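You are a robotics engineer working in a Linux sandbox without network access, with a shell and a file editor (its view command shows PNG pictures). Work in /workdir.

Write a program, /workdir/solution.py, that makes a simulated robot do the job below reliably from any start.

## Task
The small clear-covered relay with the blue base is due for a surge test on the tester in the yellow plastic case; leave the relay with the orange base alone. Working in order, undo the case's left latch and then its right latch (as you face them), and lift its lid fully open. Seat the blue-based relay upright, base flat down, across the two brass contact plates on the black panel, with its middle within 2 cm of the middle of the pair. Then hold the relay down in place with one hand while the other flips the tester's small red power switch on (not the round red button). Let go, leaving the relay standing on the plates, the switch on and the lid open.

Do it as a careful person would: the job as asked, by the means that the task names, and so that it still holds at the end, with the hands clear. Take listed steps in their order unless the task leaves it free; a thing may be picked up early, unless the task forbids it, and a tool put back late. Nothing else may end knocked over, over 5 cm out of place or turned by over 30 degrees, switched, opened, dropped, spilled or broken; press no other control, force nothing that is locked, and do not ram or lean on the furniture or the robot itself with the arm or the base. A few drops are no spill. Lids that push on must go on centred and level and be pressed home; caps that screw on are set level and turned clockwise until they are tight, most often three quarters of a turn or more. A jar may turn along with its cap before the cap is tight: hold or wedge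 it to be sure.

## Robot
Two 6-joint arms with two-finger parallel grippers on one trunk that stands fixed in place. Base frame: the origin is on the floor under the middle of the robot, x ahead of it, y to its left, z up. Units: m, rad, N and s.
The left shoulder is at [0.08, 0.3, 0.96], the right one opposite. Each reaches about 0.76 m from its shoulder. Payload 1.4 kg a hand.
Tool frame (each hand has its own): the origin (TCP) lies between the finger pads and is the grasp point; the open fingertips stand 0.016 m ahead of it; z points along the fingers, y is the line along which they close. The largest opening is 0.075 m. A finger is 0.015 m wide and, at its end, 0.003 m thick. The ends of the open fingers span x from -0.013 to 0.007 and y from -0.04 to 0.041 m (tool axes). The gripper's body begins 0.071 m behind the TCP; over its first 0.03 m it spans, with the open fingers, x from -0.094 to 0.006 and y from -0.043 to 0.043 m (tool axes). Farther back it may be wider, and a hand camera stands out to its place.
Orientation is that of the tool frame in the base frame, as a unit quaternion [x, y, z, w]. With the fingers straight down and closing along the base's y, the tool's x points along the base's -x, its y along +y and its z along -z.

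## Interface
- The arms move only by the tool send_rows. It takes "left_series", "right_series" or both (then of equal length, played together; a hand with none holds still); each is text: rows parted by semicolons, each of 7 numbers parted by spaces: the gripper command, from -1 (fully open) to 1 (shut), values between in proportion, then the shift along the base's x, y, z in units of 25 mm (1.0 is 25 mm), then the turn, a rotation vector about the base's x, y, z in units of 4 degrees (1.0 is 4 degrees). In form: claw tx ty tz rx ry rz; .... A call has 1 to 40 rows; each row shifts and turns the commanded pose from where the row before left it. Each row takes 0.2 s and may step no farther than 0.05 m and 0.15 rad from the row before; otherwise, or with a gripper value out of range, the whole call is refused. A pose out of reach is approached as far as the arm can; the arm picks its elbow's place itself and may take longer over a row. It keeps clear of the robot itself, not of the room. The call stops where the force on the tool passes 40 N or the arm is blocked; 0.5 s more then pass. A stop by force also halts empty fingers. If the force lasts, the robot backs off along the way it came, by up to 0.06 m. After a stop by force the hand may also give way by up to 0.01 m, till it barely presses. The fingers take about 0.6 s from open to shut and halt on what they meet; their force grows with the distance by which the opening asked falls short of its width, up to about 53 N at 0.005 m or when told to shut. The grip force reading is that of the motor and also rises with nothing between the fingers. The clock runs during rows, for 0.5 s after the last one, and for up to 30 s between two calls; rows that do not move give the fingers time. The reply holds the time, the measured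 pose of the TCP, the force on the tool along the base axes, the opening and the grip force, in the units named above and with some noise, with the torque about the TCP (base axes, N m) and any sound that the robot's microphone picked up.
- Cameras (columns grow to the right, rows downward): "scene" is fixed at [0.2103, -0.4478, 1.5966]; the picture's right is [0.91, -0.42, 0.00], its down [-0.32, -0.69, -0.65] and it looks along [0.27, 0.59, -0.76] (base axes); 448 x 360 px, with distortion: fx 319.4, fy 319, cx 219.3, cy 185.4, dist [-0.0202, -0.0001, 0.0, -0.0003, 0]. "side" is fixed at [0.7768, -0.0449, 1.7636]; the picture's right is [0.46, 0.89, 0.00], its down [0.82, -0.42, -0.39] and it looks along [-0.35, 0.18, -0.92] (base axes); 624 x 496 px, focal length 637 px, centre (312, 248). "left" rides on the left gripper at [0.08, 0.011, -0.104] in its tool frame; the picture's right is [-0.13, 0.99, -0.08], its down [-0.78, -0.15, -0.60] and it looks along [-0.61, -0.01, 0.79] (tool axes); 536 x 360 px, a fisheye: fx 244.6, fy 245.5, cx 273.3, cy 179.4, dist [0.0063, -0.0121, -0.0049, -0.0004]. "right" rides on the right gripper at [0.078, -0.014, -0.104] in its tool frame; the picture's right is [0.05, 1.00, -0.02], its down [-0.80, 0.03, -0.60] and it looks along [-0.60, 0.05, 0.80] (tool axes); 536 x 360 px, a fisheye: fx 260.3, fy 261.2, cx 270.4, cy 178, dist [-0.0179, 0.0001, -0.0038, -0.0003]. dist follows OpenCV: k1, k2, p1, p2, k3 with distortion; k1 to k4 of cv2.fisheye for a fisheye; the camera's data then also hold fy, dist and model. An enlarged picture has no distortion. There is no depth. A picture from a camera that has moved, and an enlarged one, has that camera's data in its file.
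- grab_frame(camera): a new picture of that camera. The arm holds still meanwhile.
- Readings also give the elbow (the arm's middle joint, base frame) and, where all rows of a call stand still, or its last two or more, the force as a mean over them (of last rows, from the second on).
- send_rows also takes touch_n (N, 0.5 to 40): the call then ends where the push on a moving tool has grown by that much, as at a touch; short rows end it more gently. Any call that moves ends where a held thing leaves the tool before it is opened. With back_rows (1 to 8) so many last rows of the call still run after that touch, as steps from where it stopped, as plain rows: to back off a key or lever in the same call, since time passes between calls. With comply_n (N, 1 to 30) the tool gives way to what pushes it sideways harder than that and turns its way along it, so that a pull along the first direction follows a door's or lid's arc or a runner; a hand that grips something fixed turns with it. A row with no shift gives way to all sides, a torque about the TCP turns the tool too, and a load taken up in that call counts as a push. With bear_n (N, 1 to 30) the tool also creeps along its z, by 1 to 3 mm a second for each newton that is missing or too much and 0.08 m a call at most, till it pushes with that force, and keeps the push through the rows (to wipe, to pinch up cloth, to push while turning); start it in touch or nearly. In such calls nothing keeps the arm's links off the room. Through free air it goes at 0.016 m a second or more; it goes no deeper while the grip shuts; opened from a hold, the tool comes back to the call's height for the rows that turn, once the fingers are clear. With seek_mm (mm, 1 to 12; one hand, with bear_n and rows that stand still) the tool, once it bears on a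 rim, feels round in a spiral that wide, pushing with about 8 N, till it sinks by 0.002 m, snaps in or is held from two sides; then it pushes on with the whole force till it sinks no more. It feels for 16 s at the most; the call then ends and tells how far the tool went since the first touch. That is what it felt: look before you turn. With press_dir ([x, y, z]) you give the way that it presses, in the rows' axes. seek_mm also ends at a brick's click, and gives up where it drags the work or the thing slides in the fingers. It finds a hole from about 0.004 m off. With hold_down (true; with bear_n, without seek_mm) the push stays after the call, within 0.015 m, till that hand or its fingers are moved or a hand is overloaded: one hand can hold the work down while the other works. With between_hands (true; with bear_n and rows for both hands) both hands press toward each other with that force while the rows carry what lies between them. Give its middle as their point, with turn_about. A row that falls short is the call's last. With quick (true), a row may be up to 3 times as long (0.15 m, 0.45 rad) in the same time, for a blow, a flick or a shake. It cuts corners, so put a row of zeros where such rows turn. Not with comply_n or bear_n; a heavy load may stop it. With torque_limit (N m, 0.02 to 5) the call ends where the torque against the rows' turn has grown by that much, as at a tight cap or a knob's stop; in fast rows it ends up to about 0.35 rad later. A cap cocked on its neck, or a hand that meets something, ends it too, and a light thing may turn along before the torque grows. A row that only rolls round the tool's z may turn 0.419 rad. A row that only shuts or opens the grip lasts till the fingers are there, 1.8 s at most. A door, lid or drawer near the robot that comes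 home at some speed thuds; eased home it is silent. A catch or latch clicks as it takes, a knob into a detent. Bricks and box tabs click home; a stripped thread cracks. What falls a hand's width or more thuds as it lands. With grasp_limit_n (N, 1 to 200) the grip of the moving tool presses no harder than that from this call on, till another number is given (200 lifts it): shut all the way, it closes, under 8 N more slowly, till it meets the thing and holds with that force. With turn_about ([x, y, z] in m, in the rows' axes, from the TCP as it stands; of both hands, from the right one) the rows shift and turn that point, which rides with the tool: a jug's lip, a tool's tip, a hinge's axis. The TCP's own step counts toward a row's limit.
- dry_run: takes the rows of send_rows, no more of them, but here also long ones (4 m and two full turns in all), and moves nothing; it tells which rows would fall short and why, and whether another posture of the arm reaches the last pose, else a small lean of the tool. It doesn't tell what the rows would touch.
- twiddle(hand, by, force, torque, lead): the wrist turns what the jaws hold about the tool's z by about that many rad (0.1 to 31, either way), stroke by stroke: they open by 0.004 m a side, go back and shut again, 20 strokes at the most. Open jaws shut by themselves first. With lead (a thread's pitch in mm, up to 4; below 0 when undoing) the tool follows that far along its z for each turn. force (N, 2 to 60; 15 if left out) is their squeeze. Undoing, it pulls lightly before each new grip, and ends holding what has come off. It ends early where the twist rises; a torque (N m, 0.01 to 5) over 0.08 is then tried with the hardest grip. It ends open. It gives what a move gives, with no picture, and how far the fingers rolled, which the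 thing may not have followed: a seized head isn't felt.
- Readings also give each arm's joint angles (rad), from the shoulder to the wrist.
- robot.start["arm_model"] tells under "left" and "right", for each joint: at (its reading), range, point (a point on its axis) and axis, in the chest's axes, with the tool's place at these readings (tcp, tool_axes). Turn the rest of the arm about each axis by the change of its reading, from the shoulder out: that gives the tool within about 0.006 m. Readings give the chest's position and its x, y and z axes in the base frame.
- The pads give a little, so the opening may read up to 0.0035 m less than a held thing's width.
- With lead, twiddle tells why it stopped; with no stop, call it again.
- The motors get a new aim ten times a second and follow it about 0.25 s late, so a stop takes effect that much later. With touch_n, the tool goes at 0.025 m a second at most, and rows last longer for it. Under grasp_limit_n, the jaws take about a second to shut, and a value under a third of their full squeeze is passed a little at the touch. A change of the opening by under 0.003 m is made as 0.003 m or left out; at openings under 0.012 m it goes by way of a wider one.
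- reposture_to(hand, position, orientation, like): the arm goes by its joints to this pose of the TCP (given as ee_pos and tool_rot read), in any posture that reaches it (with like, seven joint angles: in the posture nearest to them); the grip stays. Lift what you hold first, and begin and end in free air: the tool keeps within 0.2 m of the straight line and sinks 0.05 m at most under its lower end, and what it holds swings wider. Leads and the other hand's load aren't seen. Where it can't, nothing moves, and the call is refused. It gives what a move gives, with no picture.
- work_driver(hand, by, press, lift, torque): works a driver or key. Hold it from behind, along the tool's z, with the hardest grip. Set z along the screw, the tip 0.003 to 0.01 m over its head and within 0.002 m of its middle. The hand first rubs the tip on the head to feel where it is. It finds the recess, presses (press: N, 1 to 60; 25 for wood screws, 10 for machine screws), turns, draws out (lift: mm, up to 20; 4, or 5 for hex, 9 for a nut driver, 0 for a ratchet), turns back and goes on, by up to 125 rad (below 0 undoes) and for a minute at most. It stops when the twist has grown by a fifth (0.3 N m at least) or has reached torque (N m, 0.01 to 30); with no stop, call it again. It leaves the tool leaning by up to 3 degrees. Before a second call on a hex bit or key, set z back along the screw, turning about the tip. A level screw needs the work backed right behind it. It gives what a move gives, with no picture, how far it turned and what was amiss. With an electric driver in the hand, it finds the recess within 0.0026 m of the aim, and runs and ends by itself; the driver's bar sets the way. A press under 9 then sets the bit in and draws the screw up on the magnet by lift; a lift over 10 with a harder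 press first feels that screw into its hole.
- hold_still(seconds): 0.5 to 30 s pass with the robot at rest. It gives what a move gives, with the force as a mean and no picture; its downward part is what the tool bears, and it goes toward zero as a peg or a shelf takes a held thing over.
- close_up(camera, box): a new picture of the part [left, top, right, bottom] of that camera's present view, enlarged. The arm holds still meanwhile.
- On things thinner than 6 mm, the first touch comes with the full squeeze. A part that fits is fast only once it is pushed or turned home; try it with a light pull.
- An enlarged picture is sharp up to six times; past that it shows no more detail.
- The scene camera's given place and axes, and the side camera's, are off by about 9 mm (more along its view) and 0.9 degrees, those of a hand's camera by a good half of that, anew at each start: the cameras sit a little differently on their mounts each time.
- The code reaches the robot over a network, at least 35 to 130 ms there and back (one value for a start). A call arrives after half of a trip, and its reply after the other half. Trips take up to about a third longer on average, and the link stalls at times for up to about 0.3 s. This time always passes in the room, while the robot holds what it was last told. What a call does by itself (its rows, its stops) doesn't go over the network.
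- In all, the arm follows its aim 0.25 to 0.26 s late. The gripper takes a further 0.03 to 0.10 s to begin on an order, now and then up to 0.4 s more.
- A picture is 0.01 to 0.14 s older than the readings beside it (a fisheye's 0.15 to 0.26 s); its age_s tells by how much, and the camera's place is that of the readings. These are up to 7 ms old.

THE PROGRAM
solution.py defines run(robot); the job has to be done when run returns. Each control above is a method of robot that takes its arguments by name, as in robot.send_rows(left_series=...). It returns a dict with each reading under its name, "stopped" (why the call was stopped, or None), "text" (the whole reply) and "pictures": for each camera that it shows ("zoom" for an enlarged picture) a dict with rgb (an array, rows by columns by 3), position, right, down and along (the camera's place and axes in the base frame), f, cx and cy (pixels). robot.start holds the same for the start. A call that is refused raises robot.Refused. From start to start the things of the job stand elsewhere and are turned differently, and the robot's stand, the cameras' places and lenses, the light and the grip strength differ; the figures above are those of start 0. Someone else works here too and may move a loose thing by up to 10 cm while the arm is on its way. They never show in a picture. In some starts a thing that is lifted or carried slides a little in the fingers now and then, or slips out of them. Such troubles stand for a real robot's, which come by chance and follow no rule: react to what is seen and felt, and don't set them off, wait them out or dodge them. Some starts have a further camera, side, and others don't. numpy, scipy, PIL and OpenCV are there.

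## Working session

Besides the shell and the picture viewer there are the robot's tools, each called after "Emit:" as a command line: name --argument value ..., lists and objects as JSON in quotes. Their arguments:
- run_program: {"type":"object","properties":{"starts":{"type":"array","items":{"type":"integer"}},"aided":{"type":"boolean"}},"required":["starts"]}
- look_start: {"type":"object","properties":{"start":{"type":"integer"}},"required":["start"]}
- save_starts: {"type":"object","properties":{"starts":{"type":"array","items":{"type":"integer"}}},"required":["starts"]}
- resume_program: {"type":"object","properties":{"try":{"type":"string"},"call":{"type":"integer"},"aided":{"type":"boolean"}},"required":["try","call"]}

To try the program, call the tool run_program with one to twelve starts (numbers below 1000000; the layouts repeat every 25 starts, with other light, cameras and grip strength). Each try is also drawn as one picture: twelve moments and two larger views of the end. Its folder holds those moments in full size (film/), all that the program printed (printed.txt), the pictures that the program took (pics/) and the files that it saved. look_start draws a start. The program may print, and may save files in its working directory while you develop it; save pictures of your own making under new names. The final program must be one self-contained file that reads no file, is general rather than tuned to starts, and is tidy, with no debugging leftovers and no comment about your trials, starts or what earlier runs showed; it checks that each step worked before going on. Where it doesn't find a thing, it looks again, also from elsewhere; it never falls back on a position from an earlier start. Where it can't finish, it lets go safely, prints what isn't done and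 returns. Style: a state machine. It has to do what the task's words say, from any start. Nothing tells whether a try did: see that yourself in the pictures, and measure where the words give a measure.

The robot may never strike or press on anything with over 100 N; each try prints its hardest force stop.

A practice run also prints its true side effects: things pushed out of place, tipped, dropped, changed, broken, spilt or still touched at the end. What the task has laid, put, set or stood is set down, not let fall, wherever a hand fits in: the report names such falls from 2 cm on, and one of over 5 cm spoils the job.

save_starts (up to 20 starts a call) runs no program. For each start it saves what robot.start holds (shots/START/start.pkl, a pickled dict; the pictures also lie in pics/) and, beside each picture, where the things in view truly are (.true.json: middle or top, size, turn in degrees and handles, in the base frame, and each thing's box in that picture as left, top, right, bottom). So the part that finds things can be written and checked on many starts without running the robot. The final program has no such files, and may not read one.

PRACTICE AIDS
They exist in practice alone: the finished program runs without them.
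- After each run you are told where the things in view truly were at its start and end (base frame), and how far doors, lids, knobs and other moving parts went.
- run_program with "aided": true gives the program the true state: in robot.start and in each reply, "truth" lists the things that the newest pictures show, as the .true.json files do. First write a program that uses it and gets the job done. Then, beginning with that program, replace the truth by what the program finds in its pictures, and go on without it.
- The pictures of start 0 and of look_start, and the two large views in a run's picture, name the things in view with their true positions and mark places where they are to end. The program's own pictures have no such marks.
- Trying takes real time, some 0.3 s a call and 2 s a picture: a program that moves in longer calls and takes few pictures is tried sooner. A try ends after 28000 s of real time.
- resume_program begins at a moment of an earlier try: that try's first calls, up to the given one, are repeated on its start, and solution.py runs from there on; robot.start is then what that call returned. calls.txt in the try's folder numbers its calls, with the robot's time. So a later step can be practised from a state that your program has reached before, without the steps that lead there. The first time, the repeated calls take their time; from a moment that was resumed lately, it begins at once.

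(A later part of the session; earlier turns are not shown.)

```bash
cd /workdir && sed -n 1,330p src/e_job.py
```

```text
# --------------------------------------------------------------------------------------------------------- job

class State(enum.Enum):
    SURVEY = "finding the tester and the relays"
    LEFT_LATCH = "undoing the left latch"
    RIGHT_LATCH = "undoing the right latch"
    OPEN_LID = "opening the lid"
    SEAT_RELAY = "seating the relay on the plates"
    SWITCH_ON = "switching on while the relay is held down"
    PUT_BACK = "putting the tester back in its place"
    CHECK = "checking the result"
    MAKE_ROOM = "setting the relay aside"
    BRING_NEAR = "sliding the tester within reach"
    DONE = "done"


STEPS = list(State)[:8]
MOST_VISITS = 7

HARDEST_GRIP, RELAY_GRIP, KEEPER_GRIP, HOLD_DOWN_FORCE = 200, 25, 15, 7
RELAY_OPENING = 0.056
LIFT = 0.035 * Z
RELAY_SPHERES = np.array([(x, y, z) for x in (-10, 10) for y in (-10, 10) for z in (-19, 0, 19)]) * MM
SEAT_TOLERANCE = 0.012
# How far from its shoulder an arm still works with ease at the open lid, the plates and before the switch.
LID_REACH, SEAT_REACH, HOLD_REACH, HOLD_ACROSS_REACH, FLIP_REACH = 0.67, 0.635, 0.715, 0.5, 0.59
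LEEWAY = 0.015


def cheapest(costs):
    """From an array of costs for each arm: the arm and the index of the least; None and None if all are infinite."""
    arm = min(costs, key=lambda key: costs[key].min())
    return (arm, costs[arm].argmin()) if np.isfinite(costs[arm].min()) else (None, None)


def stand_off(p, R):
    """Where the hand waits before it closes in on a relay."""
    return p - 0.045 * R[..., 2] + 0.03 * Z, R


class Job:
    """The state machine. A state's method does one step, checks it, and gives the next state or raises Setback."""

    def __init__(self, robot):
        self.scene = Scene(robot)
        self.done = set()
        self.home = None

    def run(self):
        state, visits = State.SURVEY, collections.Counter()
        while state is not State.DONE and visits[state] < MOST_VISITS:
            self.scene.variety = 0.2 * visits[state]
            visits[state] += 1
            try:
                self.clear_hands()
                if state is not State.SURVEY:
                    self.scene.track_tester()
                state = getattr(self, state.name.lower())()
            except Setback as setback:
                print(f"Setback in {state.value}: {setback}.")
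                self.let_go()
        if state is not State.DONE:
            self.give_up()

    def after(self, *finished):
        """Note steps as done. Gives the first step that isn't."""
        self.done.update(finished)
        return next((step for step in STEPS if step not in self.done), State.DONE)

    def clear_hands(self):
        for arm in self.scene.arms:
            self.scene.park(arm)

    def let_go(self):
        """Stop pushing, release what is pinched and draw the fingers off it."""
        for arm in self.scene.arms:
            try:
                arm.relax()
                if len(arm.load) and arm.gap() > 0.02:
                    arm.feel(arm.pose().shifted(-0.2 * Z), -Z, 0.2)
                arm.load = arm.load[:0]
                if arm.gap() > arm.opening + 0.005:
                    arm.grip(min(arm.gap() + 0.02, FULL_OPENING))
                if arm.distance(arm.pose().p) > 0.3:
                    arm.nudge(0.015 * Z - 0.035 * arm.pose().R[:, 2])
            except Setback as setback:
                print(f"Setback in letting go: {setback}.")

    def give_up(self):
        try:
            self.clear_hands()
            self.put_back()
            self.clear_hands()
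        except Setback:
            self.let_go()
        print("Not done: " + "; ".join(step.value for step in STEPS if step not in self.done) + ".")

    # The states.

    def survey(self):
        scene = self.scene
        scene.find_tester()
        for arm in scene.arms:
            scene.calibrate(arm)
            if arm.distance(scene.tester.p) < 0.8:
                scene.register(arm)
            scene.park(arm)
        scene.orange, scene.relay = scene.search(orange, False), scene.search(blue, True)
        if not scene.relay:
            raise Setback("the relay with the blue base isn't in sight")
        return self.after(State.SURVEY)

    def left_latch(self):
        return self.undo_latch("left", State.LEFT_LATCH)

    def right_latch(self):
        return self.undo_latch("right", State.RIGHT_LATCH)

    def undo_latch(self, name, step):
        """Slip the shut fingertips in behind the hasp, prise it off its keeper by opening them, and sweep it down."""
        scene, tester, x = self.scene, self.scene.tester, LATCH_X[name]
        swerve, first, last, roll = grid(range(-20, 21, 10), range(20, 51, 5), range(25, 51, 5), (-90, 90))
        R = tool_axes(scene.back() + swerve, first, roll)
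        way = [(tester(mm(x, y, z)) - R @ TIP, R) for y, z in ((-150, 165), (-125, 128), (-111, 126))]
        for angle in range(20, 181, 20):
            R = tool_axes(scene.back() + swerve, first + (last - first) * angle / 180, roll)
            on_leg = on_hasp(name, angle * DEG, np.interp(angle, (20, 60), (0.05, 0.038)))
            way.append((tester(on_leg) - R @ (TIP - 0.012 * X), R))

        def plan(ignored):
            return cheapest({arm: np.max([scene.strain(arm, p, R, 0, ("body", "hasps", "lid"), ignored) for p, R in way], 0)
                             + 2 * abs(swerve) + 1.5 * abs(first - 25 * DEG) + 0.3 * abs(last - 45 * DEG) for arm in scene.arms})

        arm, choice = plan(())
        tab = [on_hasp(name, np.linspace(0, np.pi, 20), 0.054) + side * X for side in (-0.013, 0, 0.013)]
        if not arm or scene.relay and relay_box(scene.relay).distance(tester(np.vstack(tab))).min() < 0.008:
            return State.MAKE_ROOM if plan(("relay",))[0] else State.BRING_NEAR
        above, ready, against_lid, *sweep = (Pose(p[choice], R[choice]) for p, R in way)
        scene.travel(arm, above, 0)
        scene.register(arm)
        arm.reach(ready)
        arm.nudge(against_lid.p - ready.p + 0.01 * tester.R[:, 1], step=0.004)
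        for _ in range(4):
            arm.line(arm.leaning(Pose(arm.pose().p, ready.R), tester.R @ [0, 4, -12]), step=0.004)
            if tester.local(arm.pose()(TIP))[2] < 0.118:
                break
        arm.grip(0.012, grasp_limit_n=HARDEST_GRIP)
        arm.opening = 0
        arm.relax()
        arm.line(*sweep, step=0.01)
        arm.line(arm.pose().shifted(tester.R @ mm(0, -10, 0) - 0.02 * arm.pose().R[:, 2]), above.shifted(-0.01 * tester.R[:, 1]))
        if hasp_angle(scene.register(arm), tester, name) < 100 * DEG:
            raise Setback("the hasp doesn't hang open")
        return self.after(step)

    def open_lid(self):
        """Pinch a keeper on the lid's front and lead it round the hinge, till the lid's own weight takes it home."""
        scene, tester, first_angle = self.scene, self.scene.tester, self.scene.lid
        side, swerve, first, last, end = grid((-1, 1), range(-15, 16, 5), (55, 60, 65), range(50, 91, 10),
                                              (105,) if scene.lid else (93, 96, 99, 102))
        keeper = mm(0, -126, 113) + np.outer(np.sign(side), mm(LATCH_X["right"], 0, 0))
        arc = [(tester(HINGE + np.einsum("nij,nj->ni", turn(X, -angle), keeper - HINGE)),
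                tool_axes(scene.back() + swerve, first + (angle / end) ** 2 * (last - first)))
               for angle in np.linspace(scene.lid, end, 21)]
        before = arc[0][0] + tester.R @ mm(0, -55, 20), arc[0][1]
        arm, choice = cheapest({
            arm: scene.strain(arm, *before, 0.04) + 3 * abs(swerve) + abs(first - 60 * DEG) + 0.5 * last - 3 * end
            + np.max([scene.strain(arm, p, R, 0.04, ("body",), ("lid",)) for p, R in arc[::5]], 0) for arm in scene.arms})
        if not arm:
            return State.BRING_NEAR
        before, *arc = (Pose(p[choice], R[choice]) for p, R in [before] + arc)
        if scene.lid:
            scene.turn_camera_on(arm, tester(HINGE), 0.36, 0)
            scene.measure_lid(arm)
            scene.register(arm)
            if abs(scene.lid - first_angle) > 5 * DEG:
                return self.after(State.OPEN_LID) if scene.lid == LID_OPEN else State.OPEN_LID
        scene.travel(arm, before, 0.04)
        if not scene.lid:
            scene.register(arm)
        arm.reach(arc[0].shifted(-0.006 * tester.R[:, 1]))
        arm.nudge(0.007 * tester.R[:, 1])
        arm.grip(0, grasp_limit_n=KEEPER_GRIP * (1 + 2 * scene.variety))
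        if not 0.009 < arm.gap() < 0.021:
            raise Setback("the fingers missed the lid's keeper")
        self.home = self.home or tester
        arm.line(*arc[1:], step=0.009)
        arm.grip(0.04)
        arm.nudge(0.03 * Z - 0.04 * arm.pose().R[:, 2])
        scene.turn_camera_on(arm, tester(mm(0, 50, 140)), 0.36, 0)
        scene.measure_lid(arm)
        return self.after(State.OPEN_LID) if scene.lid == LID_OPEN else State.OPEN_LID

    def seat_relay(self):
        """Stand the relay on the plates. If no hand can do so at one go, first put it where that is easier."""
        self.find_relay()
        if not (self.within_reach(State.SEAT_RELAY, self.scene.tester, LEEWAY) and self.move_relay(seat=True)):
            return State.BRING_NEAR
        return self.after(State.SEAT_RELAY) if self.seated() else State.SEAT_RELAY

    def switch_on(self):
        """Press the relay down with one hand's fingertips while the other's push the lever over."""
        tester = self.scene.tester
        if not self.within_reach(State.SWITCH_ON, tester, LEEWAY):
            return State.BRING_NEAR
        holder, flipper = self.hands_for_switching(tester, LEEWAY)
        before_lever, push = self.poise_at_switch(flipper)
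        above_relay = self.hold_down(holder)
        if not above_relay:
            self.done.discard(State.SEAT_RELAY)
            return State.SEAT_RELAY
        for _ in range(3):
            self.flip(flipper, push)
            flipper.line(flipper.pose().shifted(-0.015 * push.R[:, 2]), before_lever)
            if self.look_at_lever(flipper):
                holder.relax()
                holder.line(above_relay)
                return self.after(State.SWITCH_ON)
        raise Setback("the lever doesn't go over")

    def put_back(self):
        if self.home and norm(self.home.p - self.scene.tester.p) > 0.02:
            self.slide_tester(self.home(HANDLE) - self.scene.tester(HANDLE))
            return State.PUT_BACK
        return self.after(State.PUT_BACK)

    def check(self):
        scene = self.scene
        arm = min(scene.arms, key=lambda arm: arm.distance(scene.tester(PLATES)))
        scene.turn_camera_on(arm, scene.tester(PLATES), 0.26)
        scene.register(arm)
        scene.relay = scene.spot(scene.masked(arm.view(scene.tester(PLATES), 0.11)), blue)
        scene.park(arm)
        if not self.seated(0.017):
            self.done -= {State.SEAT_RELAY, State.PUT_BACK}
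            return State.SEAT_RELAY
        return self.after(State.CHECK)

    def make_room(self):
        """Stand the relay on a free spot farther from the tester."""
        self.find_relay()
        if not self.move_relay(seat=False):
            raise Setback("no hand can get at the relay")
        return self.after()

    def bring_near(self):
        """Slide the tester by as little as brings the rest of the job within reach, keeping it off the relays."""
        scene, tester = self.scene, self.scene.tester
        footprint = [scene.obstacles(scene.left)[name] for name in ("body", "handle", "hasps")]

        def clears(shift, relay):
            if not relay or scene.on_panel(relay):
                return True
            swept = relay(RELAY_SPHERES) - np.linspace(0.3 * shift, shift, 8)[:, None]
            return min(box.distance(swept).min() for box in footprint) > 0.022

        shifts = sorted((mm(x, y, 0) for x in range(-80, 21, 10) for y in range(-240, -19, 10)),
                        key=lambda shift: norm(shift * [1.5, 1, 0]))
        shifts = [shift for shift in shifts @ tester.R.T if clears(shift, scene.orange)]
        for last in (State.SWITCH_ON, State.SEAT_RELAY):
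            steps = {self.after(), *STEPS[:STEPS.index(last) + 1]} - self.done
            serving = [shift for shift in shifts if all(self.within_reach(step, tester.shifted(shift), 0) for step in steps)]
            for shift in serving:
                if clears(shift, scene.relay):
                    self.home = self.home or tester
                    self.slide_tester(shift)
                    return self.after()
        if not serving:
            raise Setback("the tester can't be brought within reach")
        return State.MAKE_ROOM

    def within_reach(self, step, tester, leeway):
        """Whether the arms would do a step with ease if the tester stood at a pose."""
        scene = self.scene
        if step is State.OPEN_LID:
            return min(scene.nearest(tester(mm(x, 140, 0))) for x in LATCH_X.values()) < LID_REACH + leeway
        if step is State.SEAT_RELAY:
            places = [PLATES] + ([scene.tester.local(scene.relay.p)] if scene.on_panel(scene.relay) else [])
            return max(scene.nearest(tester(place)) for place in places) < SEAT_REACH + leeway
        return step is not State.SWITCH_ON or bool(self.hands_for_switching(tester, leeway))

    # The relay.

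    def find_relay(self):
        self.scene.relay = self.scene.relay or self.scene.search(blue, True)
        self.clear_hands()
        if not self.scene.relay:
            raise Setback("the relay with the blue base isn't in sight")

    def seated(self, tolerance=SEAT_TOLERANCE):
        relay = self.scene.relay
        return relay and relay.R[2, 2] > 0.9 and norm((relay.p - self.scene.tester(PLATES))[:2]) < tolerance

    def relay_goals(self, seat):
        """Where the relay may be put, the most wanted first: lists of middles, each list with the relay's axes."""
        scene, relay = self.scene, self.scene.relay
        if seat:
            yield [scene.tester(PLATES + RELAY_HALF * Z)], np.eye(3)
        spots = [scene.tester(mm(x, -243, 0)) for x in (110, 80, 40, 0)]
        spots = [spot for spot in spots if not scene.orange or norm(spot - scene.orange.p) > 0.075]
        yield [spot + RELAY_HALF[2] * Z for spot in spots], np.eye(3)
        if relay.R[2, 2] < 0.9:
            yield [spot + RELAY_HALF[0] * Z for spot in spots], turn(X, np.pi / 2)

    def plan_move(self, seat, poised):
        """The easiest way to take the relay and put it at a goal: an arm and its pose here and there, or None."""
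        scene = self.scene
        held_R = tool_axes(*grid((0, 90, 180, 270), range(0, 181, 5), (0, 180)))
        held_p = mm(0, 0, 12) - 0.004 * held_R[..., 2]
        p, R = scene.relay(held_p), scene.relay.R @ held_R

        def strain(arm, p, R):
            return (scene.strain(arm, p, R, RELAY_OPENING, ("body",), ("relay",))
                    + scene.strain(arm, p + LIFT, R, RELAY_OPENING, ("body",), ("relay",)) / 2
                    + scene.strain(arm, *stand_off(p, R), RELAY_OPENING, (), ("relay",)) / 2)

        takes = {}
        for arm in scene.arms:
            end_on = abs(unit(scene.relay.local(stand_off(p, R)[0] + R @ arm.mount.p))[:, 2]) > 0.9
            change = np.minimum(norm(rotation_vector(R @ arm.pose().R.T), axis=1) / 0.2, 1) if arm is poised else 2
            takes[arm] = strain(arm, p, R) + 0.7 * end_on + 0.5 * change
        for middles, axes in self.relay_goals(seat):
            goal_R = np.tile(turn(Z, scene.back() + np.arange(0, 360, 10) * DEG) @ axes, (len(middles), 1, 1))
            goal_p, plans = np.repeat(middles, 36, 0), []
            for arm, costs in takes.items():
                for i in np.flatnonzero(np.isfinite(costs)):
                    there_p, there_R = goal_p + goal_R @ held_p[i], goal_R @ held_R[i]
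                    base_away = goal_R[:, :, 2] @ unit((arm.foot - goal_p[0]) * [1, 1, 0])
```

```bash
cd /workdir && sed -n 331,700p src/e_job.py
```

```text
                    cost = costs[i] + strain(arm, there_p, there_R) + 2 * base_away + np.linspace(0, 0.3, len(goal_p))
                    j = cost.argmin()
                    plans.append(((arm, Pose(p[i], R[i]), Pose(there_p[j], there_R[j])), -cost[j]))
            plan, merit = best_of(plans)
            if np.isfinite(merit):
                return plan
        return None

    def move_relay(self, seat):
        """Take the relay, set it down at a goal and look at it there. False if no arm can do that."""
        scene, arm = self.scene, None
        for _ in range(5):
            plan = self.plan_move(seat, arm)
            if not plan:
                return False
            poised, (arm, take, put) = arm, plan
            waiting = Pose(*stand_off(take.p, take.R))
            if arm is poised and norm((waiting @ arm.mount).p - (arm.pose() @ arm.mount).p) + norm(waiting.p - arm.pose().p) < 0.06:
                break
            scene.park(scene.other(arm))
            scene.travel(arm, waiting, RELAY_OPENING)
            self.look_at_relay(arm)
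        else:
            raise Setback("the relay doesn't stay where it is seen")
        held = take.inverse() @ scene.relay
        arm.reach(take.shifted(0.5 * (waiting.p - take.p)), tolerance=0.004)
        arm.nudge(0.5 * (take.p - waiting.p))
        arm.settle(take)
        scene.relay = None
        arm.grip(0, grasp_limit_n=RELAY_GRIP)
        if not 0.027 < arm.gap() < 0.039:
            raise Setback("the fingers missed the relay")
        arm.load = np.c_[held(RELAY_SPHERES), [0.012] * len(RELAY_SPHERES)]
        arm.nudge(LIFT)
        scene.travel(arm, put.shifted(LIFT), speed=0.6)
        if scene.on_panel(put):
            scene.register(arm)
        arm.settle(put.shifted(LIFT), tolerance=0.004)
        if arm.gap() < 0.02:
            raise Setback("the relay slipped from the fingers")
        if not arm.feel(put, -Z, 0.02):
            raise Setback("nothing takes the relay's weight")
        arm.load = arm.load[:0]
        arm.grip(RELAY_OPENING)
        arm.nudge(stand_off(put.p, put.R)[0] - put.p)
        scene.relay = put @ held
        self.look_at_relay(arm)
        return True

    def look_at_relay(self, arm):
        """Find the relay anew from close by. It is forgotten if it isn't there."""
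        scene, expected = self.scene, self.scene.relay
        scene.relay = None
        if scene.on_panel(expected):
            scene.register(arm)
        for radius in (0.07, 0.25):
            view = scene.masked(arm.view(expected.p, radius))
            found = scene.spot(view, blue, expected)
            if found:
                break
        else:
            raise Setback("the relay isn't where it was")
        found, _ = fit(view, relay_model(blue), found, 0.015, (0.03, 0.03, 0.1))
        floor = PLATES[2] if scene.on_panel(found) else 0
        level = Rotation.align_vectors(Z, found.R @ np.round(found.R[2]))[0].as_matrix() @ found.R
        scene.relay = Pose([*found.p[:2], scene.tester.p[2] + floor + abs(level[2]) @ RELAY_HALF], level)
        arm.correct(scene.relay @ found.inverse())

    # The switch.

    def hands_for_switching(self, tester, leeway):
        """The arms that hold the relay and flip the switch with the tester at a pose; None if they don't reach."""
        scene = self.scene
        for holder, reach in ((scene.right, HOLD_REACH), (scene.left, HOLD_ACROSS_REACH)):
            if (holder.distance(tester(PLATES)) < reach + leeway
                    and scene.other(holder).distance(tester(SWITCH_PIVOT - 0.14 * Y)) < FLIP_REACH + leeway):
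                return holder, scene.other(holder)
        return None

    def poise_at_switch(self, arm):
        """Bring the shut fingers before the lever. Gives that pose, and the one in which they touch the lever."""
        scene, tester = self.scene, self.scene.tester
        swerve, tilt = grid(range(-25, 26, 5), range(35, 76, 5))
        R = tool_axes(scene.back() + swerve, tilt)
        way = [tester(mm(-100, y, z)) - R @ TIP for y, z in ((-75, 135), (-47, 100), (-30, 100))]
        way[0] += np.maximum(0.165 - tester.local(way[0] + R @ arm.mount.p)[:, 2:], 0) * Z
        cost = sum(scene.strain(arm, p, R, 0, ("body", "switch")) for p in way) + 2 * abs(swerve) + abs(tilt - 50 * DEG)
        if np.isinf(cost.min()):
            raise Setback("the hand can't get at the switch")
        before, push = (Pose(p[cost.argmin()], R[cost.argmin()]) for p in way[:2])
        scene.travel(arm, before, 0)
        self.look_at_lever(arm)
        return before, push

    def look_at_lever(self, arm):
        """Line a hand up with the lever. True if that is on, by its look or else by the click that it gave."""
        scene = self.scene
        scene.register(arm)
        on, pose = find_lever(scene.masked(arm.view(scene.tester(SWITCH_PIVOT), 0.05)), scene.tester)
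        arm.correct(scene.tester @ pose.inverse())
        return scene.rig.clicked() if on is None else on

    def hold_down(self, arm):
        """Press on the relay's top. Gives the pose that the hand came from, or None if the relay isn't seated."""
        scene = self.scene
        swerve, tilt, roll = grid(range(-30, 31, 10), range(0, 81, 5), (-90, -45, 0, 45, 90))
        R = tool_axes(bearing(scene.relay.p - arm.foot) + swerve, tilt, roll)
        from_top = abs(R[:, 2, :2]) @ mm(5, 2)[:, None] * Z - R @ TIP
        aloof = 0.025 * Z - 0.03 * unit((scene.relay.p - arm.foot) * [1, 1, 0])
        cost = sum(scene.strain(arm, scene.relay(RELAY_HALF * Z) + from_top + off, R, 0, ("relay",)) for off in (0, aloof))
        cost += abs(swerve) + abs(tilt - 20 * DEG) + 0.3 * abs(roll)
        if np.isinf(cost.min()):
            raise Setback("the hand can't get over the relay")
        on_top = Pose(from_top[cost.argmin()], R[cost.argmin()])
        above = on_top.shifted(scene.relay(RELAY_HALF * Z) + aloof)
        scene.travel(arm, above, 0)
        self.look_at_relay(arm)
        if not self.seated(0.015):
            return None
        on_top = on_top.shifted(scene.relay(RELAY_HALF * Z))
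        arm.reach(on_top.shifted(0.025 * Z), tolerance=0.004)
        if not arm.feel(on_top, -Z, 0.008):
            raise Setback("the fingertips missed the relay's top")
        arm.line(arm.leaning(arm.corrected(arm.aim), -HOLD_DOWN_FORCE * Z), step=0.005)
        if norm(arm.pose()(TIP) - on_top(TIP)) > 0.014:
            raise Setback("the fingertips slid on the relay's top")
        return above

    def flip(self, arm, push):
        """Feel for the lever, then push harder and harder till it clicks or gives."""
        back, rig = self.scene.tester.R[:, 1], self.scene.rig
        rig.sounds.clear()
        arm.reach(push.shifted(-0.014 * back))
        arm.feel(push, back, 0.005)
        touching = arm.corrected(arm.aim)
        for force in range(2, 23, 2):
            if rig.clicked() or (arm.pose().p - push.p) @ back > 0.014:
                break
            arm.line(arm.leaning(touching, force * back))
        arm.relax()

    # The tester.

    def slide_tester(self, shift):
        """Pinch the carrying handle and draw it along the table by a shift."""
        scene, tester = self.scene, self.scene.tester
        swerve, tilt, roll = grid(range(-10, 11, 5), range(25, 71, 5), (-90, 90))
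        R = tool_axes(scene.back() + swerve, tilt, roll)
        moving = ("handle", "hasps", "body", "lid", "switch") + ("relay",) * int(scene.on_panel(scene.relay))
        way = [tester(HANDLE) - away * R[..., 2] for away in (0.075, 0.004)]
        arm, choice = cheapest({
            arm: sum(scene.strain(arm, p, R, 0.034, ("handle", "hasps", "body")) for p in way) + 2 * abs(swerve) + abs(tilt - 40 * DEG)
            + scene.strain(arm, way[1] + shift, R, 0.034, (), moving)
            for arm in scene.arms})
        if not arm:
            raise Setback("no hand can get at the tester's handle")
        above, take = (Pose(p[choice], R[choice]) for p in way)
        scene.travel(arm, above, 0.034)
        scene.register(arm)
        arm.reach(take.shifted(-0.025 * take.R[:, 2]))
        arm.nudge(0.025 * take.R[:, 2])
        arm.grip(0, grasp_limit_n=HARDEST_GRIP)
        if not 0.011 < arm.gap() < 0.022:
            raise Setback("the fingers missed the handle")
        start, force = arm.pose(), 6 * unit(shift)
        for _ in range(40):
            miss = (start.p + shift - arm.pose().p) * [1, 1, 0]
            if norm(miss) < 0.006 or norm(force) > 30 or arm.gap() < 0.011:
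                break
            on_way = Pose([*(arm.pose().p + unit(miss) * min(norm(miss), 0.02))[:2], start.p[2]], start.R)
            arm.line(arm.leaning(on_way, force - 3 * Z), step=0.006)
            force += 100 * (on_way.p - arm.pose().p) * [1, 1, 0]
        arm.relax()
        moved = (arm.pose().p - start.p) * [1, 1, 0]
        arm.grip(0.034)
        arm.nudge(above.p - take.p)
        scene.move_tester(tester.shifted(moved))


def run(robot):
    Job(robot).run()
```

```bash
cd /workdir/dev && cat wrap.py mk.sh lg.sh sv.py sm.py ed.py; ls ../runs | tail -30
```

```text
# ---- development wrapper (not part of the final program)
import pickle, time, traceback, sys
_LOG = open('log.txt', 'w'); _T = {}; _J = []; _V = []; _P = []
np.set_printoptions(suppress=True, linewidth=200, precision=1)
def _log(*a): print(f'[{_J[0].scene.rig.robot._n if _J else 0}]', *a, file=_LOG, flush=True)
def _true_case():
    try:
        a, b = (np.array(_T[f'surge counter tester {k} latch']['pivot']) for k in ('left', 'right')); hp = np.array(_T['surge counter tester lid']['pivot'])
        y = hp - (a + b) / 2; y[2] = 0; x = unit(unit(b - a) + np.cross(unit(y), Z)); y = np.cross(Z, x)
        return Pose(hp - 0.113 * y - 0.1 * Z, np.c_[x, y, Z])
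    except KeyError: return None
def _truth():
    C = _true_case(); s = ''
    if C:
        s = f'TRUE case {C.p*1000} {bearing(C.R[:,0])/DEG:.1f}'
        for k, t in _T.items():
            if 'volt' in k: s += f" {k[:3]} {C.local(np.array(t['centre']))*1000} yaw {(t['yaw']-bearing(C.R[:,0])/DEG)%90:.0f} tilt {t['tilt']}"
            elif 'now' in t and 'black' not in k: s += f" {k.replace('surge counter tester ','')[:5]}={t['now']}"
    return s
def _loc(pose, tip=False):
    T = _J[0].scene.tester or Pose(); P = T.inverse() @ pose; z = P.R[:, 2]
    return f"{(P(TIP) if tip else P.p)*1000} h{bearing(z)/DEG-90:.0f} t{np.arccos(np.clip(-z[2],-1,1))/DEG:.0f} y{bearing(P.R[:,0])/DEG:.0f}"
def _wrap(owner, name, after):
    old = getattr(owner, name) if owner else globals()[name]
    def new(*a, **k):
        r = old(*a, **k); after(r, *a, **k); return r
    setattr(owner, name, new) if owner else globals().__setitem__(name, new)
def _call(r, rig, control, **kw):
    for t in r.get('truth', []) or []: _T[t['name']] = t
    C = _true_case()
    if C and '24 volt relay' in _T:
        now = np.r_[C.p, C.local(np.array(_T['24 volt relay']['centre']))]
        if _P and (norm((now - _P[0])[3:]) > 0.004 and not any(len(a.load) for a in _J[0].scene.arms) and norm(np.array(_T['24 volt relay']['centre']) - _P[1]) > 0.002): _log('   MOVED relay', now[3:] * 1000, 'tilt', _T['24 volt relay']['tilt']); _P.clear()
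        if not _P or any(len(a.load) for a in _J[0].scene.arms): _P[:] = [now, np.array(_T['24 volt relay']['centre'])]
    if control == 'send_rows':
        side = 'left' if 'left_series' in kw else 'right'; arm = getattr(_J[0].scene, side)
        who = [f.name for f in traceback.extract_stack() if f.name not in ('new', '_call', 'send', 'line', 'run')][-2:]
        T = _J[0].scene.tester or Pose()
        _log('  ', side[0], '/'.join(who), kw[side + '_series'].count(';') + 1, 'tip', _loc(arm.pose(), True), 'F', np.array(r[side + '_force']) @ T.R, f'gap {arm.gap()*1000:.1f}', r.get('heard') or '', r['stopped'] or '')
_wrap(Rig, 'call', _call)
_Q = []
def _rows(r, rig, control, **kw):
    if control == 'send_rows':
        side = 'left' if 'left_series' in kw else 'right'; arm = getattr(_J[0].scene, side)
        _Q.append(dict(n=rig.robot._n, side=side, rows=kw[side + '_series'], who=[f.name for f in traceback.extract_stack()][-8:], aim=(arm.aim.p, arm.aim.R), foot=arm.foot, load=len(arm.load),
                       **{k: r[side + '_' + k] for k in ('ee_pos', 'tool_rot', 'force', 'wrist_torque', 'joint angles')}, stopped=r['stopped'], t=r['t']))
_wrap(Rig, 'call', _rows)
def _view(v, cam, *a): v.n, v.name = cam.rig.robot._n, cam.name; _V.append(v); v.fits = []; v.masks = [[]]; v.truth = dict(_T); v.tester = _J[0].scene.tester; v.lid = _J[0].scene.lid
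_wrap(Camera, 'view', _view)
_wrap(Scene, 'masked', lambda r, s, v: v.masks.append(r.hidden))
def _fit(r, view, model, guess, *a, **k):
    who = sys._getframe(2).f_code.co_name
    if who not in ('find_relay', 'find_tester', 'support'):
        _log('   fit', who, view.name, f'{r[1]:.2f}', 'moved', (r[0].p - guess.p) * 1000, rotation_vector(r[0].R @ guess.R.T) / DEG)
        view.fits.append((who, (view.pose.p, view.pose.R), (r[0].p, r[0].R), r[1]))
_wrap(None, 'fit', _fit)
_wrap(None, 'find_tester', lambda r, v: _log('   find_tester', v.name, f'{r[1]:.2f}', r[0] and (r[0].p * 1000, round(bearing(r[0].R[:, 0]) / DEG, 1))))
def _fr(r, v, c, T, floor, *a):
    if r[0]: _log('   find_relay', v.name, c.__name__, f'{r[1]:.2f}', _loc(r[0])); v.fits.append((c.__name__, (v.pose.p, v.pose.R), (r[0].p, r[0].R), r[1]))
_wrap(None, 'find_relay', _fr)
_wrap(None, 'lid_angle', lambda r, *a: _log('   lid', round(r / DEG), _truth()))
_wrap(None, 'hasp_angle', lambda r, *a: _log('   hasp', round(r / DEG), _truth()))
_wrap(Job, 'look_at_relay', lambda r, j, arm: _log('   relay', _loc(j.scene.relay), _truth()))
_wrap(Arm, 'correct', lambda r, arm, m: _log('   corr', arm.side[0], (arm.pose().p - m.local(arm.pose().p)) * 1000, 'offset', arm.offset * 1000, 'skew', rotation_vector(arm.skew) / DEG))
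for _s in State:
    if _s is not State.DONE: _wrap(Job, _s.name.lower(), lambda r, j, s=_s: _log('==', s.name, '->', r.name, f'cpu {time.process_time():.0f} t {j.scene.rig.readings["t"]:.0f}', _truth()))
_let_go = Job.let_go
def _lg(j): _log('!! SETBACK', sys.exc_info()[1], _truth()); _J.append(1); assert len(_J) <= _MAXSET + 1, 'enough'; _let_go(j)
Job.let_go = _lg
_MAXSET = 99
def run(robot):
    job = Job(robot); _J.append(job)
    try: job.run()
    except AssertionError: print('aborted')
    finally:
        print('calls', robot._n, 'cpu', round(time.process_time()))
        pickle.dump(_Q, open('rows.pkl', 'wb'))
        pickle.dump([dict(n=v.n, name=v.name, pose=(v.pose.p, v.pose.R), fits=v.fits, truth=v.truth, lid=v.lid, tester=v.tester and (v.tester.p, v.tester.R), hidden=[c.normals for c in v.masks[-1]]) for v in _V], open('views.pkl', 'wb'))
# usage: mk.sh [max setbacks] : dev/prog.py = the program; solution.py = the program + logging wrapper
cd /workdir && cat src/[a-e]_*.py > dev/prog.py && sed "s/^_MAXSET = .*/_MAXSET = ${1:-99}/" dev/wrap.py | cat dev/prog.py - > solution.py && python3 -m py_compile solution.py
# usage: lg.sh start [from-regex] [to-regex] : compact log of the last run of that start
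d=$(ls -d /workdir/runs/${R:-*}_start$1 | tail -1)
sed -n "/${2:-.}/,/${3:-NEVER}/p" $d/log.txt | sed -e 's/  */ /g' -e 's/\[ /[/g' -e 's/ \]/]/g' -e 's/ 110 \[[^]]*\] yaw [0-9]* tilt 0//' -e 's/left =168.0 right=168.0//' -e 's/fire =-0.0//' -e 's/\([0-9]\)\.\([] ]\)/\1\2/g'| cut -c1-220
# usage: sv.py run cols scale n1 n2 ... : views of a run with the fits drawn
import sys
from vis import *
def rundir(r): return sorted(glob.glob(f'/workdir/runs/*{r}*'))[-1] if not r.isdigit() else sorted(glob.glob(f'/workdir/runs/*_start{r}'))[-1]
def views(d):
    out={}
    files=sorted((f for f in glob.glob(d+'/pics/*.png') if not f.split('/')[-1].startswith('000')),key=lambda f:int(f.split('/')[-1].split('_')[0]))
    for e,f in zip(pickle.load(open(d+'/views.pkl','rb')),files): e['file']=f; out[e['n']]=e
    return out
def getview(e):
    v=View(load(e['file'])); v.pose=Pose(*e['pose']); v.hidden=[]
    for N in e['hidden']: c=Cone.__new__(Cone); c.normals=N; v.hidden.append(c)
    return v
def true_case(T):
    a,b=(np.array(T[f'surge counter tester {k} latch']['pivot']) for k in('left','right')); hp=np.array(T['surge counter tester lid']['pivot'])
    y=hp-(a+b)/2; y[2]=0; x=unit(unit(b-a)+np.cross(unit(y),Z)); y=np.cross(Z,x)
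    return Pose(hp-0.113*y-0.1*Z,np.c_[x,y,Z])
def show(e,sc):
    v=getview(e); sc=sc*536/v.size[0]*(0.67 if 'zoom' in e['file'] else 1)
    if not e['fits']: return draw(v,[],Pose(),sc)
    who,vp,P,q=e['fits'][-1]; v.pose=Pose(*vp)
    m=relay_model(blue) if who in('blue','orange','look_at_relay') else [Shape(red,[lever(1)])] if 'genexpr' in who else [Shape(red,fingers(.075)[:2])] if who=='calibrate' else tester_model(e['lid'])
    return draw(v,m,Pose(*P),sc)
if __name__=='__main__':
    ims=[]
    for a in sys.argv[4:]:
        r,n=a.split(':') if ':' in a else (sys.argv[1],a)
        ims.append(lab(show(views(rundir(r))[int(n)],float(sys.argv[3])),a))
    sheet(ims,int(sys.argv[2]),'/workdir/dev/v/s.png')
import glob,re,sys
runs=sorted(glob.glob('/workdir/runs/*_start*')); b=sys.argv[1] if sys.argv[1:] else runs[-1].split('/')[-1][:3]
for d in runs:
    if d.split('/')[-1][:3]!=b: continue
    L=open(d+'/log.txt').read().split('\n'); seq=''; low={}; notes=[]
    for i,l in enumerate(L):
        l=re.sub(r'\s+',' ',l).replace('[ ','['); n=l.split(' ')[0]
        m=re.search(r'== (\w+) -> (\w+)',l)
        if m: seq+=' '+''.join(w[0] for w in m[1].split('_'))+n[1:-1]
        if '!!' in l: seq+=' !'+n[1:-1]; notes.append(l.split('TRUE')[0][:130])
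        if 'MOVED' in l: notes.append(l+' @'+re.sub(r'\s+',' ',L[i+1]).split(' tip')[0][:40])
        m=re.search(r'fit (register|track_tester|calibrate|look_at_relay) \w+ ([\d.]+)',l)
        if m and float(m[2])<low.get(m[1][:3],(9,))[0]: low[m[1][:3]]=(float(m[2]),n)
    t='\n'.join(L)
    rel=[re.sub(r'\s+',' ',x).split()[-1] for x in re.findall(r'move_relay/grip 3 tip \[(.*?)\].*gap 5',t)]
    print(d.split('_')[-1],seq,'|',' '.join(f'{k}{v[0]}{v[1]}' for k,v in low.items()),'| flips',t.count('switch_on/flip'),'rel z',*rel)
    for x in notes[:8]: print('     ',x)
def sub(f,*pairs):
    import glob
    p=glob.glob(f'/workdir/src/{f}_*.py')[0] if len(f)==1 else f; s=open(p).read()
    for pr in pairs:
        if len(pr)==2:
            assert s.count(pr[0])==1,(s.count(pr[0]),pr[0]); s=s.replace(*pr)
        else:
            assert s.count(pr[0])==1,(s.count(pr[0]),pr[0]); a=s.index(pr[0]); b=s.index(pr[1],a+1) if pr[1] else len(s); s=s[:a]+pr[2]+s[b:]
    open(p,'w').write(s)
018_start18
018_start20
018_start6
018_start9
019_start20
020_start22
021_start20
021_start22
022_start10
022_start19
022_start20
022_start6
023_start1
023_start10
023_start11
023_start12
023_start2
023_start4
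023_start5
023_start7
024_start11
024_start7
025_start1
025_start11
025_start18
025_start19
025_start21
025_start4
025_start6
025_start7
```

```bash
cd /workdir/dev && R=025 sh lg.sh 1 | head -90
```

```text
[2] l park/nudge 5 tip [375.8 300.3 963.6] h71 t1 y179 F [-4.8 0 -4.2] gap 75.0 
[3] l travel/travel 6 tip [317 299.2 1075.3] h-90 t25 y180 F [0.7 0.8 2] gap 75.0 
[4] r park/nudge 5 tip [376.4 -300.9 960.3] h45 t1 y180 F [-0.5 0.3 -2.4] gap 75.0 
[5] r travel/travel 6 tip [317.1 -302.2 1074.9] h-90 t24 y180 F [-0.5 1.4 -0.2] gap 75.0 
[6] find_tester side 0.76 (array([660.4, 27.2, 748.1]), np.float64(-52.8))
[7] find_tester scene 0.80 (array([683.3, 36.7, 759.1]), np.float64(-52.4))
[8] l travel/travel 10 tip [-157.5 -75.3 176.4] h-61 t30 y-151 F [-5.3 -1.5 -0.7] gap 75.0 
[9] fit calibrate left 0.47 moved [-0.7 -5.2 -1.6] [0 0 -0]
[10] fit register left 0.83 moved [5.1 2 -2.7] [-0.7 1.3 1.7]
[10] corr l [-7 0.7 -0.1] offset [-7 0.7 -0.1] skew [-0.2 -0.9 2]
[11] l travel/travel 9 tip [-352.3 -188.1 327.7] h-62 t26 y-152 F [1.4 2.2 3.4] gap 75.0 
[12] r travel/travel 12 tip [-18.2 -174.1 173.3] h-9 t30 y-99 F [-1.2 -11.9 -3.1] gap 75.0 
[13] fit calibrate right 0.56 moved [5.1 -2.9 -5.3] [-0 0 0]
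[14] fit register right 0.80 moved [14.2 21.4 30.5] [2.8 -4 1.9]
[14] corr r [-6.2 -7.9 -13.5] offset [-6.2 -7.9 -13.5] skew [1.4 4.9 1.4]
[15] r travel/travel 10 tip [-62.6 -419.5 327.7] h-9 t25 y-99 F [-1.2 2.3 3.4] gap 75.0 
[16] find_relay side orange 0.78 [160 -238.5 29.8] h-90 t180 y97
[17] find_relay side blue 0.78 [-115.2 -250 29.4] h-90 t180 y110
[17] == SURVEY -> LEFT_LATCH cpu 17 t 28 TRUE case [665.8 24.9 754] -52.9 left =0.0 right=0.0 lid=-0.0 24 [-114.2 -250.6 28] yaw 20 tilt 0
[18] fit track_tester side 0.73 moved [0.1 0.1 0] [0 0 0]
[19] r travel/travel 17 tip [-96.1 -151.9 168.6] h-0 t30 y-1 F [0.7 -6.2 -0.7] gap 0.0 
[20] fit register right 0.81 moved [15.9 4.8 25.3] [2.2 -5.6 -1.8]
[20] corr r [1.3 -4.3 -5.3] offset [-4.9 -12.2 -18.9] skew [-4.5 2.5 0.9]
[21] r undo_latch/reach 4 tip [-96.8 -124.4 135.1] h0 t30 y0 F [0.9 -4.8 1.8] gap 0.0 
[22] r reach/settle 1 tip [-99 -124.6 130.2] h0 t30 y-0 F [0.1 0.7 2.1] gap 0.0 
[23] r reach/settle 1 tip [-99 -124.6 129.1] h0 t30 y-0 F [0.7 0.4 2.5] gap 0.0 
[24] r undo_latch/nudge 7 tip [-99 -112.8 119.8] h-0 t28 y-0 F [0.7 -10 0.1] gap 0.0 
[25] r left_latch/undo_latch 21 tip [-99.9 -114.2 112.5] h0 t29 y-0 F [-1.2 0.1 9.9] gap 0.0 
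[26] r undo_latch/grip 3 tip [-99.9 -118.4 114.2] h0 t28 y-0 F [-0.9 -3.1 11.7] gap 9.3 
[27] r undo_latch/relax 6 tip [-98.7 -116.7 116.4] h-0 t29 y-0 F [-0.4 2.8 -0.6] gap 0.0 
[28] r left_latch/undo_latch 19 tip [-86.6 -136 25.3] h-0 t32 y-0 F [0.1 -13.1 4.7] gap 0.0 
[29] r left_latch/undo_latch 14 tip [-98.4 -161.7 154.8] h-0 t29 y0 F [1.2 -1.8 -2.5] gap 0.0 
[30] fit register right 0.79 moved [0.3 -1.6 4.8] [-0.2 -0.5 -0.6]
[30] corr r [1.3 -0.9 -3.3] offset [-3.6 -13.1 -22.2] skew [-4.7 1.9 0.6]
[30] hasp 168 TRUE case [665.8 24.9 754] -52.9 left =168.0 right=0.0 lid=-0.0 24 [-114.2 -250.6 28] yaw 20 tilt 0
[30] == LEFT_LATCH -> RIGHT_LATCH cpu 21 t 62 TRUE case [665.8 24.9 754] -52.9 left =168.0 right=0.0 lid=-0.0 24 [-114.2 -250.6 28] yaw 20 tilt 0
[31] r travel/travel 17 tip [-64.7 -420.7 323.4] h-8 t24 y-98 F [-1.4 -0.6 -2.3] gap 0.0 
[32] fit track_tester side 0.75 moved [0.6 0.4 0] [0 0 -0.1]
[33] r travel/travel 15 tip [95.6 -153.5 166.7] h0 t45 y-180 F [0.1 -0.2 0.3] gap 0.0 
[34] fit register right 0.79 moved [16.2 5.4 24.2] [4.8 -7.2 1.9]
[34] corr r [-1 11.3 0.7] offset [-4.6 -1.8 -21.5] skew [3.9 1.1 2.2]
[35] r undo_latch/reach 4 tip [97.4 -123.9 134.9] h-1 t46 y-180 F [-0.7 -3 2.1] gap 0.0 
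[36] r reach/settle 1 tip [98.5 -126.4 125.7] h0 t45 y-180 F [-2.9 -4 0.8] gap 0.0 
[37] r reach/settle 1 tip [97.6 -125.8 126.3] h0 t45 y-180 F [-0.1 -0.1 1] gap 0.0 
[38] r reach/settle 1 tip [99.8 -125.1 128.2] h-0 t45 y-180 F [-6.7 -9 0] gap 0.0 
[39] r undo_latch/nudge 7 tip [102.4 -113.8 123.6] h1 t43 y180 F [-2.8 -10.1 1.4] gap 0.0 
[40] r right_latch/undo_latch 25 tip [102.9 -115.5 111.1] h-1 t44 y180 F [0.8 0.5 8.4] gap 0.0 
[41] r undo_latch/grip 3 tip [103.3 -119 115] h-0 t43 y180 F [0.5 -3 10.1] gap 11.2 
[42] r undo_latch/relax 7 tip [105.5 -117.9 117.5] h-1 t44 y180 F [-1.6 -1.6 -0.6] gap 0.4 
[43] r right_latch/undo_latch 19 tip [102.6 -101.2 112.5] h0 t52 y-179 F [-2.2 -14.6 12.8] gap 0.0 
[44] r right_latch/undo_latch 13 tip [94.5 -162 156.1] h1 t44 y-180 F [-3 -3.6 -4] gap 0.6 
[45] fit register right 0.76 moved [19.2 17.2 -3] [-0.5 -0.8 6.9]
[45] corr r [-39.9 -5.5 2.9] offset [-44.5 -7.3 -18.6] skew [4.3 -3.3 7.6]
[45] hasp 156 TRUE case [687.1 44.1 754] -46.5 left =168.0 right=4.3 lid=-0.0 24 [-142.5 -264.8 28] yaw 13 tilt 0
[45] == RIGHT_LATCH -> OPEN_LID cpu 25 t 96 TRUE case [687.1 44.1 754] -46.5 left =168.0 right=4.3 lid=-0.0 24 [-142.5 -264.8 28] yaw 13 tilt 0
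[46] r travel/travel 16 tip [-64.5 -422.6 324.3] h-8 t24 y-99 F [0.4 0.2 -1.4] gap 0.6 
[47] fit track_tester side 0.72 moved [22 19.9 0] [0 0 6.3]
[48] l travel/travel 13 tip [-96.2 -165.8 128.3] h-15 t59 y-106 F [-5.8 1.3 0.9] gap 40.0 
[49] fit register left 0.85 moved [5.5 7.6 9.2] [1.6 -0.6 0.6]
[49] corr l [-4.8 -1.9 -5.7] offset [-11.7 -1.2 -5.7] skew [0.9 0.4 1.3]
[50] l open_lid/reach 5 tip [-92.6 -119.9 113.2] h-16 t60 y-103 F [-4.1 -1.9 1.6] gap 40.0 
[51] l reach/settle 1 tip [-94.1 -119.7 106.7] h-15 t60 y-104 F [5.6 -1.4 -0.2] gap 40.0 
[52] l reach/settle 1 tip [-95.6 -119.6 103.9] h-15 t60 y-105 F [0 -1.3 1.1] gap 40.0 
[53] l open_lid/nudge 1 tip [-93.8 -119.6 101.1] h-16 t59 y-105 F [1.3 -2.4 1.9] gap 39.9 
[54] l open_lid/grip 3 tip [-99.6 -116.9 99.4] h-15 t60 y-108 F [-6 -0.7 1.1] gap 18.6 
[55] l <module>/open_lid 40 tip [-93.8 -90.5 197.4] h-16 t61 y-104 F [2.5 0.3 0.9] gap 0.0 stopped in row 16 (left hand): the held thing left the tool; the commanded pose is now the measured one
[55] !! SETBACK the left arm was stopped: stopped in row 16 (left hand): the held thing left the tool; the commanded pose is now the measured one TRUE case [685 51.6 754] -48.8 left =168.0 right=4.3 lid=-0.0 24 [-124.6 -
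[56] l let_go/relax 1 tip [-93.7 -90.7 197.3] h-16 t61 y-105 F [1.4 -0.2 0.6] gap 0.0 
[57] l let_go/nudge 4 tip [-103.3 -118.2 216.3] h-15 t60 y-107 F [-4.1 1.9 -3.3] gap 0.0 
[58] r let_go/relax 1 tip [-111.1 -443.5 322.2] h-14 t24 y-106 F [-1 -3.5 -3.7] gap 0.6 
[59] l travel/travel 12 tip [-374.4 -169.6 327.9] h-65 t26 y-155 F [3 -0.1 3.9] gap 0.0 
[60] fit track_tester side 0.75 moved [-2.6 6.9 0] [0 0 -2.1]
[61] l travel/travel 12 tip [-97.1 -167.2 128.2] h-15 t60 y-105 F [-9.2 1.4 0.3] gap 40.0 
[62] fit register left 0.82 moved [-0.6 0.4 -1.8] [-0.1 0.3 0]
[62] corr l [-0.1 -0.5 0.7] offset [-11.9 -1.7 -5] skew [1 0.1 1.3]
[63] l open_lid/reach 5 tip [-93.8 -119.9 112.5] h-15 t61 y-104 F [0 -0.7 1.6] gap 40.0 
[64] l reach/settle 1 tip [-94.3 -119.7 105.7] h-16 t60 y-104 F [-3.3 -0.9 1.7] gap 40.0 
[65] l open_lid/nudge 1 tip [-92.2 -119.8 103.9] h-16 t59 y-105 F [0.9 -3.2 1.3] gap 39.9 
[66] l open_lid/grip 3 tip [-99.4 -117.2 99.6] h-15 t59 y-108 F [-4.6 -3.1 0.8] gap 18.5 
[67] l <module>/open_lid 40 tip [-92.3 -35.8 262.4] h-15 t66 y-106 F [1.1 -1.1 -0.1] gap 0.0 stopped in row 28 (left hand): the held thing left the tool; the commanded pose is now the measured one
[67] !! SETBACK the left arm was stopped: stopped in row 28 (left hand): the held thing left the tool; the commanded pose is now the measured one TRUE case [697.4 77.1 754] -56.8 left =168.0 right=4.3 lid=-0.0 24 [-70.7 
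[68] l let_go/relax 1 tip [-92.2 -35.9 262.4] h-15 t66 y-106 F [0.8 -0 0.5] gap 0.0 
[69] l let_go/nudge 4 tip [-100.3 -64.9 280.4] h-15 t65 y-108 F [-3.7 1.8 -4.4] gap 0.0 
[70] r let_go/relax 1 tip [-87 -450.4 322.4] h-12 t24 y-104 F [-1 1.1 1.8] gap 0.6 
[71] l travel/travel 12 tip [-362.5 -183.1 328.5] h-62 t25 y-153 F [0.7 0 -0.5] gap 0.0 
[72] fit track_tester side 0.70 moved [12.8 25.7 0] [0 0 -7.8]
[73] l travel/travel 12 tip [-95.4 -165 133] h-10 t65 y-100 F [-1.5 0.3 2] gap 40.0 
[74] fit register left 0.84 moved [0.1 -1.5 -2.3] [-0.1 0.2 -0]
[74] corr l [-0.7 1.3 1.4] offset [-12.5 -0.4 -3.6] skew [1 -0.1 1.3]
[75] l open_lid/reach 5 tip [-100.8 -118.4 109.3] h-9 t65 y-100 F [-0.4 -1.8 0.8] gap 40.0 
```

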